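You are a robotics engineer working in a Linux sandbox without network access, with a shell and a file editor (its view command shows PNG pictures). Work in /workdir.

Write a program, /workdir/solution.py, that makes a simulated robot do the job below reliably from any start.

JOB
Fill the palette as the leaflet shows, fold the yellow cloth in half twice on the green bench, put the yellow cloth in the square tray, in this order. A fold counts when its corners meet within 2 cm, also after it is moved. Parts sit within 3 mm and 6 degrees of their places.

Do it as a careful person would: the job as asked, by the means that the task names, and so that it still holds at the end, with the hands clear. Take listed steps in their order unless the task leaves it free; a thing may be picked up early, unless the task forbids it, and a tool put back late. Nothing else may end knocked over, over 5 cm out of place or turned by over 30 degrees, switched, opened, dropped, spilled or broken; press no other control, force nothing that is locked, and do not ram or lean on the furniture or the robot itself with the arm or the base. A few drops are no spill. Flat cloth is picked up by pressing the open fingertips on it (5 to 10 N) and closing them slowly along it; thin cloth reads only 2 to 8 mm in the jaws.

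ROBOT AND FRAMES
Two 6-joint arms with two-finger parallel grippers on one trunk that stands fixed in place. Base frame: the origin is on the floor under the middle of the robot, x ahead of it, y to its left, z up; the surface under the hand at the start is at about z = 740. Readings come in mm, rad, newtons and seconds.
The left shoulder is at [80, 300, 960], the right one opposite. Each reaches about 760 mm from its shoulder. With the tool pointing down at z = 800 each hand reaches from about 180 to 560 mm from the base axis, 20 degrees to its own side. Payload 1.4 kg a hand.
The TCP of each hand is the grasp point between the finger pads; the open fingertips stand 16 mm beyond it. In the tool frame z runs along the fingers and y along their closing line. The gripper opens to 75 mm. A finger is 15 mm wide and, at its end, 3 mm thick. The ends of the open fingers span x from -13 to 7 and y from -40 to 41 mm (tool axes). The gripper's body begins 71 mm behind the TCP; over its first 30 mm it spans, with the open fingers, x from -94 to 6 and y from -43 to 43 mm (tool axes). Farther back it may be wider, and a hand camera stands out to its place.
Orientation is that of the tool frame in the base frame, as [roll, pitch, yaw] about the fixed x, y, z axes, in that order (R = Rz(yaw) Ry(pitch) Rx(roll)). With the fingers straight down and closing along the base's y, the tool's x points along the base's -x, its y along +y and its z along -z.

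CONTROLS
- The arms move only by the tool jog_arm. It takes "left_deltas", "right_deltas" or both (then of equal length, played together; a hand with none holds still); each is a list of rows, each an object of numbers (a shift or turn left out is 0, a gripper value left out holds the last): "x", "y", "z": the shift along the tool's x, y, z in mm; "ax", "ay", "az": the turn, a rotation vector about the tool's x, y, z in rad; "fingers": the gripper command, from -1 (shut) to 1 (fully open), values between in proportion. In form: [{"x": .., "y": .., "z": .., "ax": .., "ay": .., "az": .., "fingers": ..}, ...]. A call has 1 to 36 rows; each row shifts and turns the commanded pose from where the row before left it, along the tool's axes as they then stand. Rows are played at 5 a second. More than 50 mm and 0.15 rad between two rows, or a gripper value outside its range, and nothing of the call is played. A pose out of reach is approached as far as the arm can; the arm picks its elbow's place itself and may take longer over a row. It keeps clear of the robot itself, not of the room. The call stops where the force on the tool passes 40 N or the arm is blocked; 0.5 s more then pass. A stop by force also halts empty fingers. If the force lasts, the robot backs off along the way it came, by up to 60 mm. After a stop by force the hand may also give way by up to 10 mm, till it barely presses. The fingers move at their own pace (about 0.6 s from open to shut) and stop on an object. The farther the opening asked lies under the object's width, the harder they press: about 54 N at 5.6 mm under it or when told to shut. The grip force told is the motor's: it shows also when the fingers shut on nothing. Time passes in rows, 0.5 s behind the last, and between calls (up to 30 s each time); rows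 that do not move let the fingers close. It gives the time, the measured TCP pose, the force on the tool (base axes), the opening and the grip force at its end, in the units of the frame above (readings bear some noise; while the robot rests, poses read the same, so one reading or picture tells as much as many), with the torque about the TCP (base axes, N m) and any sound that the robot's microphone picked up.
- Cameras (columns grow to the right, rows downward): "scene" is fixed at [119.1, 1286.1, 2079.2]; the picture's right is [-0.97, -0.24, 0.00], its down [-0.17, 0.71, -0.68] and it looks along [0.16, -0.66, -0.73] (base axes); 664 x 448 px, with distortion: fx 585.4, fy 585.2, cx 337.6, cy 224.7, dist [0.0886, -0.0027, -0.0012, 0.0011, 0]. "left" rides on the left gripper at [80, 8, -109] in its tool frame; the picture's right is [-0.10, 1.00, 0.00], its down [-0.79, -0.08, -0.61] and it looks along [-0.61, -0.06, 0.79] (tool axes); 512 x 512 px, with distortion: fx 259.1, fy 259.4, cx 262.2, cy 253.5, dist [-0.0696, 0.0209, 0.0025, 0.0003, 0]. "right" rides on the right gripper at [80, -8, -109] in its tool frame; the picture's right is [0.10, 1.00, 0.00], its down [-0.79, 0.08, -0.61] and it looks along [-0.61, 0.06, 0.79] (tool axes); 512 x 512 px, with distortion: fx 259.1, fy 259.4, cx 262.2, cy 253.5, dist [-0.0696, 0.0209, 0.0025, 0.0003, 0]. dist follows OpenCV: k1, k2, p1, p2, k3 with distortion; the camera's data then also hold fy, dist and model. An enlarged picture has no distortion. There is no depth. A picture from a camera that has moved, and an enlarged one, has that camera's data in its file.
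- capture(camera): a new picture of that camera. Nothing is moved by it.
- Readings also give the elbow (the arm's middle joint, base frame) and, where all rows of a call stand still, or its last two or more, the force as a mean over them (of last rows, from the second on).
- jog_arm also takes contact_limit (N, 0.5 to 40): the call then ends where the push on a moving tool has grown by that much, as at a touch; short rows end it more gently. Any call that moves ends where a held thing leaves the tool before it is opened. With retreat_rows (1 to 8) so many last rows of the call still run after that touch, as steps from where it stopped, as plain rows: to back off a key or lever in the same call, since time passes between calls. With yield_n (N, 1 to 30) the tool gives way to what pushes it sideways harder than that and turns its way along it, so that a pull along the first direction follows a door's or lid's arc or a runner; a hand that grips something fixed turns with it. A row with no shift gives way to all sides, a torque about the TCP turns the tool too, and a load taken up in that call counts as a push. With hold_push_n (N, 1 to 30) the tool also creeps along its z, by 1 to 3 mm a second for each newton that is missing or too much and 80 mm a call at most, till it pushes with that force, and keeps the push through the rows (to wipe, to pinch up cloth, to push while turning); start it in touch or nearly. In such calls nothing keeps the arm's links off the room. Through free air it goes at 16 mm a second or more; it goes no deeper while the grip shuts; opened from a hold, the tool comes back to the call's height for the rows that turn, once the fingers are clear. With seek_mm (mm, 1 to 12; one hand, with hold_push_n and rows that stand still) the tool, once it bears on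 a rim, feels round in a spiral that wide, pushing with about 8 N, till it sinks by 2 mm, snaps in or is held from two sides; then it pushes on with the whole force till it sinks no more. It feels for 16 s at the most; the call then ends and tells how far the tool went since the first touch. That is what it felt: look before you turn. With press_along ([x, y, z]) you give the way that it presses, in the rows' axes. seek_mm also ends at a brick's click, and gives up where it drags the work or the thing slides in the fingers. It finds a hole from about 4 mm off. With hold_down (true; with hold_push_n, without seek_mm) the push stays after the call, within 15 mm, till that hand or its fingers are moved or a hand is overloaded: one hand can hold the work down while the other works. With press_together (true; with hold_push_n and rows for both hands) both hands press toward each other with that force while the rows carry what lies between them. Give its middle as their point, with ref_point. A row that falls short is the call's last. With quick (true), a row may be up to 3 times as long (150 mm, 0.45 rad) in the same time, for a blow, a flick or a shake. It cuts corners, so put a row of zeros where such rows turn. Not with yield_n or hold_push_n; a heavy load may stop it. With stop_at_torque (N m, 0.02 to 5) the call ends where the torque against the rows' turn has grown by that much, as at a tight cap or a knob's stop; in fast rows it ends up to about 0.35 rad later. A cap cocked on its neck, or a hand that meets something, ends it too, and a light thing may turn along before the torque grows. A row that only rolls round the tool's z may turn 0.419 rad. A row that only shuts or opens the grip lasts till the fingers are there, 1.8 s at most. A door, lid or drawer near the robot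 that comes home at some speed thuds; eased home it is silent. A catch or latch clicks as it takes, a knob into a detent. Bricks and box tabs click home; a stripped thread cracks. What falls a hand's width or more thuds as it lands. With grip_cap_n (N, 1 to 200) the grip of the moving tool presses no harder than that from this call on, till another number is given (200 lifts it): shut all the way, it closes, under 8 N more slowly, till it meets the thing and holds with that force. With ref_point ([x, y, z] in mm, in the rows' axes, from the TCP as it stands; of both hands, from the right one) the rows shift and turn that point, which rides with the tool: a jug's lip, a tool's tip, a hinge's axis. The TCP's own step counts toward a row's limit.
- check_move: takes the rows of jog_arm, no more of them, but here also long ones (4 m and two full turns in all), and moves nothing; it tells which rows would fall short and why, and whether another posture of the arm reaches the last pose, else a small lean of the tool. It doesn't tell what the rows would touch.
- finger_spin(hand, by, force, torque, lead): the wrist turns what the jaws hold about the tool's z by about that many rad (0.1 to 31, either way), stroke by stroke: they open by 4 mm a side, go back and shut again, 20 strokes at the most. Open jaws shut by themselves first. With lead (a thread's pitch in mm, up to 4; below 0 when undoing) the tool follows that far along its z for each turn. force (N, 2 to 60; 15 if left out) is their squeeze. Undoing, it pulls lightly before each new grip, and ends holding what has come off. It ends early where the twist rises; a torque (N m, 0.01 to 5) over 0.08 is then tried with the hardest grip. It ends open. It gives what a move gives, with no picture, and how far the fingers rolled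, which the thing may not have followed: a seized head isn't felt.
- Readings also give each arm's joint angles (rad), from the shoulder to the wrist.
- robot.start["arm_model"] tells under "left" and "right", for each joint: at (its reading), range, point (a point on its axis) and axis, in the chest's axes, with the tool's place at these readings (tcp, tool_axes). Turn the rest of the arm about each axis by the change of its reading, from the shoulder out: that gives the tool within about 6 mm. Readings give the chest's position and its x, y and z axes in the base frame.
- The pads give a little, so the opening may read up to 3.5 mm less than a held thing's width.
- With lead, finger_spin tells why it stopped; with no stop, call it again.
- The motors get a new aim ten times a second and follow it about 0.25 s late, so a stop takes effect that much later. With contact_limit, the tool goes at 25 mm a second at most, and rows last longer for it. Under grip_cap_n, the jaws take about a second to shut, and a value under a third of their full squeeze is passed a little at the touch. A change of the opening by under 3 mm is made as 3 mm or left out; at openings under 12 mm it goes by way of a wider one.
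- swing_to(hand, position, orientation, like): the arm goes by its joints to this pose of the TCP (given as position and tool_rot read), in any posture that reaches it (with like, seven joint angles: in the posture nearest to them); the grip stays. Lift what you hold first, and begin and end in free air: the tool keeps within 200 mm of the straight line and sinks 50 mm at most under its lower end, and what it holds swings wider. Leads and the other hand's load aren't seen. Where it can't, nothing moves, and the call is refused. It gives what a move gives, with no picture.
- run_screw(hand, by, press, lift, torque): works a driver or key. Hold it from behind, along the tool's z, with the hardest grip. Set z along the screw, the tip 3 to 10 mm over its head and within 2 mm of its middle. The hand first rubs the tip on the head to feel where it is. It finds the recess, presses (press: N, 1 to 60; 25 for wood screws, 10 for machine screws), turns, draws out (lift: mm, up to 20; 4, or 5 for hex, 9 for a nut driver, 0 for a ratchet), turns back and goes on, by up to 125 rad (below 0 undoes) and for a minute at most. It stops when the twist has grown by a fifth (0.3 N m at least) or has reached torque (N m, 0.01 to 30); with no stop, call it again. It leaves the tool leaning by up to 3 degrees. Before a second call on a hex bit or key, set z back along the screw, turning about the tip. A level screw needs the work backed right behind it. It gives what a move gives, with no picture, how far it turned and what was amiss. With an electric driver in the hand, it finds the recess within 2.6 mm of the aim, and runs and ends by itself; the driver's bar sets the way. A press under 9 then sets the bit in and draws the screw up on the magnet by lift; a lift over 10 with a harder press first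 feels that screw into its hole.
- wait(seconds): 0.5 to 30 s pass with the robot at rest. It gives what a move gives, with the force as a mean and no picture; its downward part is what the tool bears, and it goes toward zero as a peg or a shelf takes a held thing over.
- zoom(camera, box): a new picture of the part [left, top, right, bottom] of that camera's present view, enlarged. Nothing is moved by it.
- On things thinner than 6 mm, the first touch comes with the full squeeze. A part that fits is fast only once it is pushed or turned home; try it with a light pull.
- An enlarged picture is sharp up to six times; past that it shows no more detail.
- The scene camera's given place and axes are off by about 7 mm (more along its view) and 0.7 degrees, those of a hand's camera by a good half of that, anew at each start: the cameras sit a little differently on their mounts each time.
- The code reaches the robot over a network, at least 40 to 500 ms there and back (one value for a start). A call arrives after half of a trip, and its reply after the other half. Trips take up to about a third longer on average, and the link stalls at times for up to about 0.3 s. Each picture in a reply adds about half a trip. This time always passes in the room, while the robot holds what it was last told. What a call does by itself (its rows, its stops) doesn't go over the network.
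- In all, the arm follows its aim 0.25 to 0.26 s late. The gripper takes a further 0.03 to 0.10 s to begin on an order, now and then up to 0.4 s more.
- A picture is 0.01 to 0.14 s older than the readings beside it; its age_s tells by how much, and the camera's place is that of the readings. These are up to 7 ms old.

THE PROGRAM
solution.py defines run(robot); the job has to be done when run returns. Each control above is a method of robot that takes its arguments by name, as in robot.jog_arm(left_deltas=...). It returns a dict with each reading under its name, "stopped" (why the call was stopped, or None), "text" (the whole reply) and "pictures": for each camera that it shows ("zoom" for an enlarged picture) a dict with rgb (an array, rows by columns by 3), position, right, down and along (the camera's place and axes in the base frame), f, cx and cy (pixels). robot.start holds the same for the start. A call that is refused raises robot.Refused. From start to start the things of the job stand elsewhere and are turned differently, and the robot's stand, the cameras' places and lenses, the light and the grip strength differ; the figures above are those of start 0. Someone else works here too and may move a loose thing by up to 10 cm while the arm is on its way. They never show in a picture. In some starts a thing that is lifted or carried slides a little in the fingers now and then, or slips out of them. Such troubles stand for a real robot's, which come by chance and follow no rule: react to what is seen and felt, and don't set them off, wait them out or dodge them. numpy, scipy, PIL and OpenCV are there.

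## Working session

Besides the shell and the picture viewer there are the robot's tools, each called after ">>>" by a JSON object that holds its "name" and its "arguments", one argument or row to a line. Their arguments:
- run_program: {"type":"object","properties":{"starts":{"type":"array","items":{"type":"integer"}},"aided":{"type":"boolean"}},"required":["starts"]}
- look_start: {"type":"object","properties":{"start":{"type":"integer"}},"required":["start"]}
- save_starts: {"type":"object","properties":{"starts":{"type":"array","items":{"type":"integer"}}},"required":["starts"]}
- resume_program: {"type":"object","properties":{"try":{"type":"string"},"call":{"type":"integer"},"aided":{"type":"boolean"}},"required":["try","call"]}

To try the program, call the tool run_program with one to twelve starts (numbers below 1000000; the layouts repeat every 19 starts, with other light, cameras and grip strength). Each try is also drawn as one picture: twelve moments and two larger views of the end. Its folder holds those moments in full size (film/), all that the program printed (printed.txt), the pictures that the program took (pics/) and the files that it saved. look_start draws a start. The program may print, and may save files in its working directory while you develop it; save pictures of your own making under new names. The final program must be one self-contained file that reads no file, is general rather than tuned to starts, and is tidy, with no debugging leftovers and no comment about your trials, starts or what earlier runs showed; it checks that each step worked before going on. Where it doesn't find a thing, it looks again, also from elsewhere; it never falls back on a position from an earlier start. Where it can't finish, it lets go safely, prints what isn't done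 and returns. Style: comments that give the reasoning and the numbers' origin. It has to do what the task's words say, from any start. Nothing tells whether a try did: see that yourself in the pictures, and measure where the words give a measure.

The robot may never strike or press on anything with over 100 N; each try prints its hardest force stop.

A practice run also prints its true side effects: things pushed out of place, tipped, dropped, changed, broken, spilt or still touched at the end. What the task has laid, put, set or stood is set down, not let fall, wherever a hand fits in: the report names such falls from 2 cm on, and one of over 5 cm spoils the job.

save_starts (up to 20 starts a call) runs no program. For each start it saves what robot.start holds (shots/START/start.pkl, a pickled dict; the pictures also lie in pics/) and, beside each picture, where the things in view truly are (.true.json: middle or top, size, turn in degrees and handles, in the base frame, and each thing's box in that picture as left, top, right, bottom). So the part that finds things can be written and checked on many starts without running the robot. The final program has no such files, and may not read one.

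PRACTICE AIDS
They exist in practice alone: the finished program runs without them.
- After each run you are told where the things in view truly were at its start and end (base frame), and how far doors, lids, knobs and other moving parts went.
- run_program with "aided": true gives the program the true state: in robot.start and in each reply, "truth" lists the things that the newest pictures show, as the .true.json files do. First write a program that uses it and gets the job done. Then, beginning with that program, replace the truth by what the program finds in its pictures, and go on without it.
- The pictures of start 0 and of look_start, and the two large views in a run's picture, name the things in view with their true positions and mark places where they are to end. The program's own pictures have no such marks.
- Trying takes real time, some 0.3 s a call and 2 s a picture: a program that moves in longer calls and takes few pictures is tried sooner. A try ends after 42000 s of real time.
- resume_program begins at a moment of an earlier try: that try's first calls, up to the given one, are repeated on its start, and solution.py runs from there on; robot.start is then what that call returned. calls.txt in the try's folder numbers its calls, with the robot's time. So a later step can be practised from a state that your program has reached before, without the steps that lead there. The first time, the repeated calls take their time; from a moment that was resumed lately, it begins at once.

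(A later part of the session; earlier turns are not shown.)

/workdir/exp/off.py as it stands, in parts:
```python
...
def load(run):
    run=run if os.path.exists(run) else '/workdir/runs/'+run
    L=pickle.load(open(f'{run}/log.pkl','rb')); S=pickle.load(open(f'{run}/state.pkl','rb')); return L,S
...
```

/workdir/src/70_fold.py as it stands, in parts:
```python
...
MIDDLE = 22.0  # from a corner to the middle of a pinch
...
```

View /workdir/v/a.png

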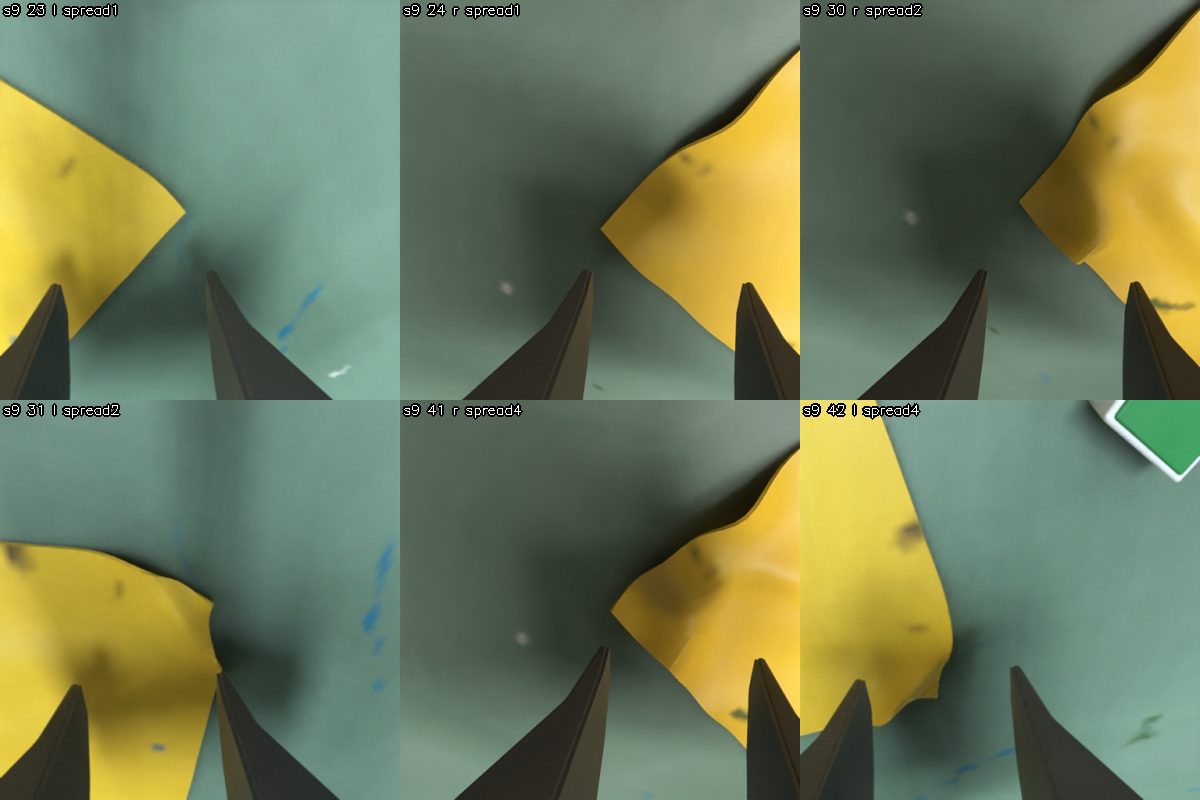

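```bash
cd /workdir
cp src/70_fold.py exp/old_70_fold_022.txt; cat src/20_view.py; cat src/50_tray.py; grep -n "def hand_is_clear" -A16 src/30_calib.py; grep -n "def parked" -A6 src/*.py; grep -n "def finger_points" -A8 src/*.py; python3 - <<'E'
import pickle
L=pickle.load(open('/workdir/runs/022_start0/log.pkl','rb')); print(L[-1]['truth']['green bench'])
E
```

```text
# ------------------------------------------------------------------ pictures

# A finger as two convex parts (tool axes, y from its pad outward), and the outline of the hand's
# body as its camera sees it; both measured on pictures of one hand taken by the other.
FINGER = [np.array([[6, 0, 16], [6, 2.5, 16], [-4, 0, 16], [-4, 2.5, 16], [8, 0, -10], [8, 6.5, -10],
                    [-25, 0, -10], [-25, 6.5, -10]], float),
          np.array([[8, 0, -10], [8, 6.5, -10], [-25, 0, -10], [-25, 6.5, -10], [10, 0, -68], [10, 30, -68],
                    [-85, 0, -68], [-85, 30, -68]], float)]
BODY_OUTLINE = np.array([[x, y, z] for x in (6, -85) for y in (-58, 58) for z in (-72, -115)], float)


class View:
    """A picture of a hand's camera with its lens and its true pose."""

    def __init__(self, picture, arm):
        self.rgb = picture["rgb"]
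        self.focal = np.array([picture["f"], picture.get("fy", picture["f"])], float)
        self.centre = np.array([picture["cx"], picture["cy"]], float)
        self.dist = np.array(picture.get("dist", np.zeros(5)), float)
        self.arm, self.read, self.width = arm, arm.read, arm.width
        self.colour = self.rgb * arm.white_balance

    @property
    def pose(self):
        return self.arm.true_of(self.read) @ self.arm.mount

    def pixels(self, local):
        """Pixels of points that are given in the camera's frame."""
        depth = np.maximum(local[..., 2], 1.0)
        x, y = local[..., 0] / depth, local[..., 1] / depth
        k1, k2, p1, p2, k3 = self.dist
        r = np.minimum(x * x + y * y, 4.0)
        gain = 1 + r * (k1 + r * (k2 + r * k3))
        bent = [x * gain + 2 * p1 * x * y + p2 * (r + 2 * x * x), y * gain + p1 * (r + 2 * y * y) + 2 * p2 * x * y]
        return np.stack(bent, -1) * self.focal + self.centre

    def project(self, points):
        return self.pixels(apply(inverse(self.pose), points))

    def local_rays(self, pixels):
        K = np.array([[self.focal[0], 0, self.centre[0]], [0, self.focal[1], self.centre[1]], [0, 0, 1]])
        flat = cv2.undistortPointsIter(np.array(pixels, float).reshape(-1, 1, 2), K, self.dist, None, None,
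                                       (cv2.TERM_CRITERIA_COUNT, 12, 0)).reshape(-1, 2)
        return np.column_stack([flat, np.ones(len(flat))]).reshape(np.shape(pixels)[:-1] + (3,))

    def on_plane(self, pixels, z):
        T = self.pose
        rays = self.local_rays(pixels) @ T[:3, :3].T
        return T[:3, 3] + rays * (z - T[2, 3]) / np.minimum(rays[..., 2:], -0.05)

    def inside(self, pixels, margin=2):
        return np.all((pixels > margin) & (pixels < np.array(self.rgb.shape[1::-1]) - 1 - margin), axis=-1)

    def silhouette(self, local, margin):
        """Mask of the convex hull of points in the camera's frame, grown by `margin` pixels."""
        mask = np.zeros(self.rgb.shape[:2], np.uint8)
        hull = cv2.convexHull(np.clip(self.pixels(local), -5000, 5000).round().astype(np.int32))
        cv2.fillConvexPoly(mask, hull, 1)
        cv2.polylines(mask, [hull], True, 1, max(1, int(round(2 * margin))))
        return mask > 0

    def clear_of_hand(self, margin=1.5):
        """Mask of the pixels that the camera's own hand doesn't hide; the margin is in mm."""
        to_camera = inverse(self.arm.mount)
        parts = [BODY_OUTLINE] + [(part + [0, self.width / 2, 0]) * [1, side, 1] for part in FINGER for side in (-1, 1)]
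        return ~np.any([self.silhouette(apply(to_camera, part), margin * self.focal[0] / 140) for part in parts], axis=0)

    def from_above(self, image, grid, z):
        """An image of this view as it lies on a level plane; 0 where the view doesn't reach."""
        pixels = self.project(grid.points(z)).astype(np.float32)
        return cv2.remap(image.astype(np.float32), pixels[..., 0], pixels[..., 1], cv2.INTER_LINEAR)


class Grid:
    """A map of the bench: columns run along the base's x, rows along its y."""

    def __init__(self, low, high, cell):
        self.low, self.cell = np.array(low[:2], float), cell
        self.shape = tuple(np.ceil((np.array(high[:2]) - self.low) / cell).astype(int)[::-1] + 1)

    def points(self, z):
        rows, columns = np.indices(self.shape)
        return np.dstack([self.low[0] + columns * self.cell, self.low[1] + rows * self.cell, np.full(self.shape, z)])

    def place(self, cells):
        """Base x, y of (column, row)."""
        return self.low + np.asarray(cells, float) * self.cell

    def cells(self, points):
        return (np.asarray(points, float)[..., :2] - self.low) / self.cell

    def sample(self, image, points):
        return sample(image, self.cells(points))


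def sample(image, pixels):
    return ndimage.map_coordinates(np.asarray(image, np.float32), [pixels[..., 1], pixels[..., 0]], order=1, mode="nearest")


def blur(image, sigma):
    return cv2.GaussianBlur(np.asarray(image, np.float32), (0, 0), sigma)


def rectangle_edges(middle, half, z, spacing):
    """Points along a level rectangle's sides, clear of its corners, and their outward normals."""
    points, normals = [], []
    for axis in (0, 1):
        for sign in (-1, 1):
            span = half[1 - axis] - 2
            for along in np.linspace(-span, span, max(2, int(2 * span / spacing))):
                normal = np.eye(3)[axis] * sign
                points.append(at_height(middle, z) + normal * half[axis] + np.eye(3)[1 - axis] * along)
                normals.append(normal)
    return np.array(points), np.array(normals)


def find_edges(image, pixels, directions, reach):
    """The steepest rise along each direction within `reach` pixels: its offset and its height."""
    span = np.arange(-reach - 1, reach + 1.01, 0.5)
    values = sample(image, pixels[:, None] + directions[:, None] * span[:, None])
    rise, middle = values[:, 4:] - values[:, :-4], span[2:-2]
    peak, each = np.clip(rise.argmax(1), 1, rise.shape[1] - 2), np.arange(len(pixels))
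    before, top, after = rise[each, peak - 1], rise[each, peak], rise[each, peak + 1]
    fraction = np.clip(0.5 * (before - after) / np.minimum(before - 2 * top + after, -1e-6), -1, 1)
    return middle[peak] + 0.5 * fraction, top


def fit_edges(view, image, T, points, normals, reaches, least_rise, usable=None, prior=None):
    """Refines a thing's pose T in the camera's frame, till its edges lie where the image rises along their normals.

    `prior` holds the tolerated shifts and turns of the first guess, in the thing's axes. Gives
    the pose and, for each point, whether an edge was found there.
    """
    tangents = np.cross(normals, UP)
    guess = T
    for reach in reaches:
        pixels = view.pixels(apply(T, points))
        across = unit(view.pixels(apply(T, points + tangents)) - pixels)[:, ::-1] * [1, -1]
        across *= np.sign(((view.pixels(apply(T, points + normals)) - pixels) * across).sum(1))[:, None]
        offset, rise = find_edges(image, pixels, across, reach)
        seen = (rise > least_rise) & view.inside(pixels)
        if usable is not None:
            seen &= sample(usable, pixels) > 0.99
        if seen.sum() < 8:
            return guess, np.zeros(len(points), bool)
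        target = pixels + across * offset[:, None]

        def misses(change):
            moved = T @ pose(change[:3], rot(change[3:]))
            return ((view.pixels(apply(moved, points)) - target) * across).sum(1)

        for _ in range(4):
            miss = misses(np.zeros(6))
            slopes = np.column_stack([(misses(1e-4 * e) - miss) / 1e-4 for e in np.eye(6)])
            weights = seen / (1 + (miss / (reach / 5)) ** 2)
            gone = inverse(guess) @ T
            hold = np.full(6, 1e-6) if prior is None else 1 / np.square(prior)
            change = -np.linalg.solve(slopes.T @ (slopes * weights[:, None]) + np.diag(hold),
                                      slopes.T @ (weights * miss) + hold * np.r_[gone[:3, 3], rot_vector(gone[:3, :3])])
            T = T @ pose(change[:3], rot(change[3:]))
    return T, seen & (np.abs(misses(np.zeros(6))) < 0.4 * reaches[-1])


# ------------------------------------------------------------------ the tray

TRAY_HALF, TRAY_WALL = 110.0, 6.0
TRAY_FLOOR, TRAY_TOP = BENCH + 5, BENCH + 30


def find_tray(views):
    """The tray's pose at the height of its floor, turned by less than 45 degrees."""
    def shape(x, y):
        out = np.maximum(abs(x), abs(y)) - TRAY_HALF
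        band, around = (out > -18) & (out < 0), (out >= 0) & (out < 18)
        return band / band.sum() - around / around.sum()

    # Upright walls stand where the pictures show wood both at their foot and at their top.
    grid = Bench.grid
    wood, other = np.zeros((2,) + grid.shape)
    for view in views:
        green, wooden, _ = materials(view)
        wood += view.from_above(wooden, grid, TRAY_TOP)
        other += np.maximum(view.from_above(green, grid, BENCH), view.from_above(green, grid, TRAY_TOP))
    score, T = match_shape(np.clip(wood, 0, 1) * np.clip(1 - other, 0, 1), grid, shape, 185, np.arange(-45, 45, 1.5) * DEG)
    if score < 0.55:
        raise Disturbed("the tray is nowhere to be seen")
    return shifted(T, UP * TRAY_FLOOR)


def tray_corners(tray):
    return apply(tray, np.column_stack([CORNERS * TRAY_HALF, np.zeros(4)]))


def slide_tray(rig, bench, tray, by):
    """Takes the tray by its right wall, and slides it along the bench."""
    arm = rig.right
    wall = at_height(apply(tray, [0, TRAY_WALL / 2 - TRAY_HALF, 0]), TRAY_TOP - 14)
    T = stance(bench, arm, wall, heading(tray[:3, 1]))
    if T is None:
        raise Disturbed("the hand can't get at the tray")
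    rig.move(arm, above(arm), above(arm, BENCH + 90, T), shifted(T, UP * 30), opening=32)
    rig.settle({arm: shifted(T, UP * 30)}, 2, 2)
    rig.move(arm, T, step=10)
    rig.fingers([arm], 0)
    held = 2 < arm.width < 10
    if held:
        rig.move(arm, shifted(T, by), step=15)
    rig.fingers([arm], 32)
    rig.move(arm, shifted(arm.pose, UP * 30), above(arm), step=25)
    if not held:
        raise Disturbed("the jaws didn't close on the tray")
106:def hand_is_clear(arm, T, floor, margin=0.08):
107-    """Whether the arm reaches T with all of the hand above `floor` and clear of the robot's chest plate."""
108-    points = apply(T, HAND)
109-    # The plate reaches to x = 130, and below z = 850 the robot keeps its hands beyond x = 152.
110-    by_chest = points[:, 0] < np.select([points[:, 2] < 850, points[:, 2] < 1100], [157, 140], 0)
111-    return arm.slack(T) > margin and points[:, 2].min() > floor and not by_chest.any()
112-
113-
114-def camera_on(arm, R, target, distance, ray=(0.0, -0.42)):
115-    """The TCP pose, turned as R, whose camera has `target` at that distance along a ray (x, y at depth 1)."""
116-    return pose(target - R @ apply(arm.mount, unit([*ray, 1]) * distance), R)
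117-
118-
119-def calibration_poses(arm, palette, count):
120-    """Poses that see all the palette and, together, tell most about the arm's errors."""
121-    rng = np.random.default_rng(0)
122-    errors, candidates = arm.errors, []
src/30_calib.py:193:def parked(arm):
src/30_calib.py-194-    """A pose out to the arm's own side, where it is in no picture's and no move's way."""
src/30_calib.py-195-    return pose([230, arm.side * 520, 1000], hand_down(arm.side * 0.6))
src/30_calib.py-196-
src/30_calib.py-197-
src/30_calib.py-198-def first_sighting(rig):
src/30_calib.py-199-    """Looks down on the bench from one place after another, till the palette shows."""
src/45_fill.py:11:def finger_points(opening):
src/45_fill.py-12-    """Points on the last 26 mm of both fingers, in tool axes (see FINGER)."""
src/45_fill.py-13-    return np.array([[x, side * (opening / 2 + y), 16 - back] for side in (-1, 1) for back in (0, 8, 16, 26)
src/45_fill.py-14-                     for x in np.linspace(-4 - 0.8 * back, 6, 4) for y in (0, 2.5 + 0.15 * back)])
src/45_fill.py-15-
src/45_fill.py-16-
src/45_fill.py-17-def nearest_twin(T, to):
src/45_fill.py-18-    """Of the poses in which a pan looks the same, or its bare shell does, the nearest to another."""
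src/45_fill.py-19-    twins = [T @ pose(MIDDLE, turn) @ pose(-MIDDLE) for turn in (np.eye(3), rot_z(np.pi), rot_x(np.pi), rot_y(np.pi))]Traceback (most recent call last):
  File "<stdin>", line 2, in <module>
KeyError: 'green bench'
```

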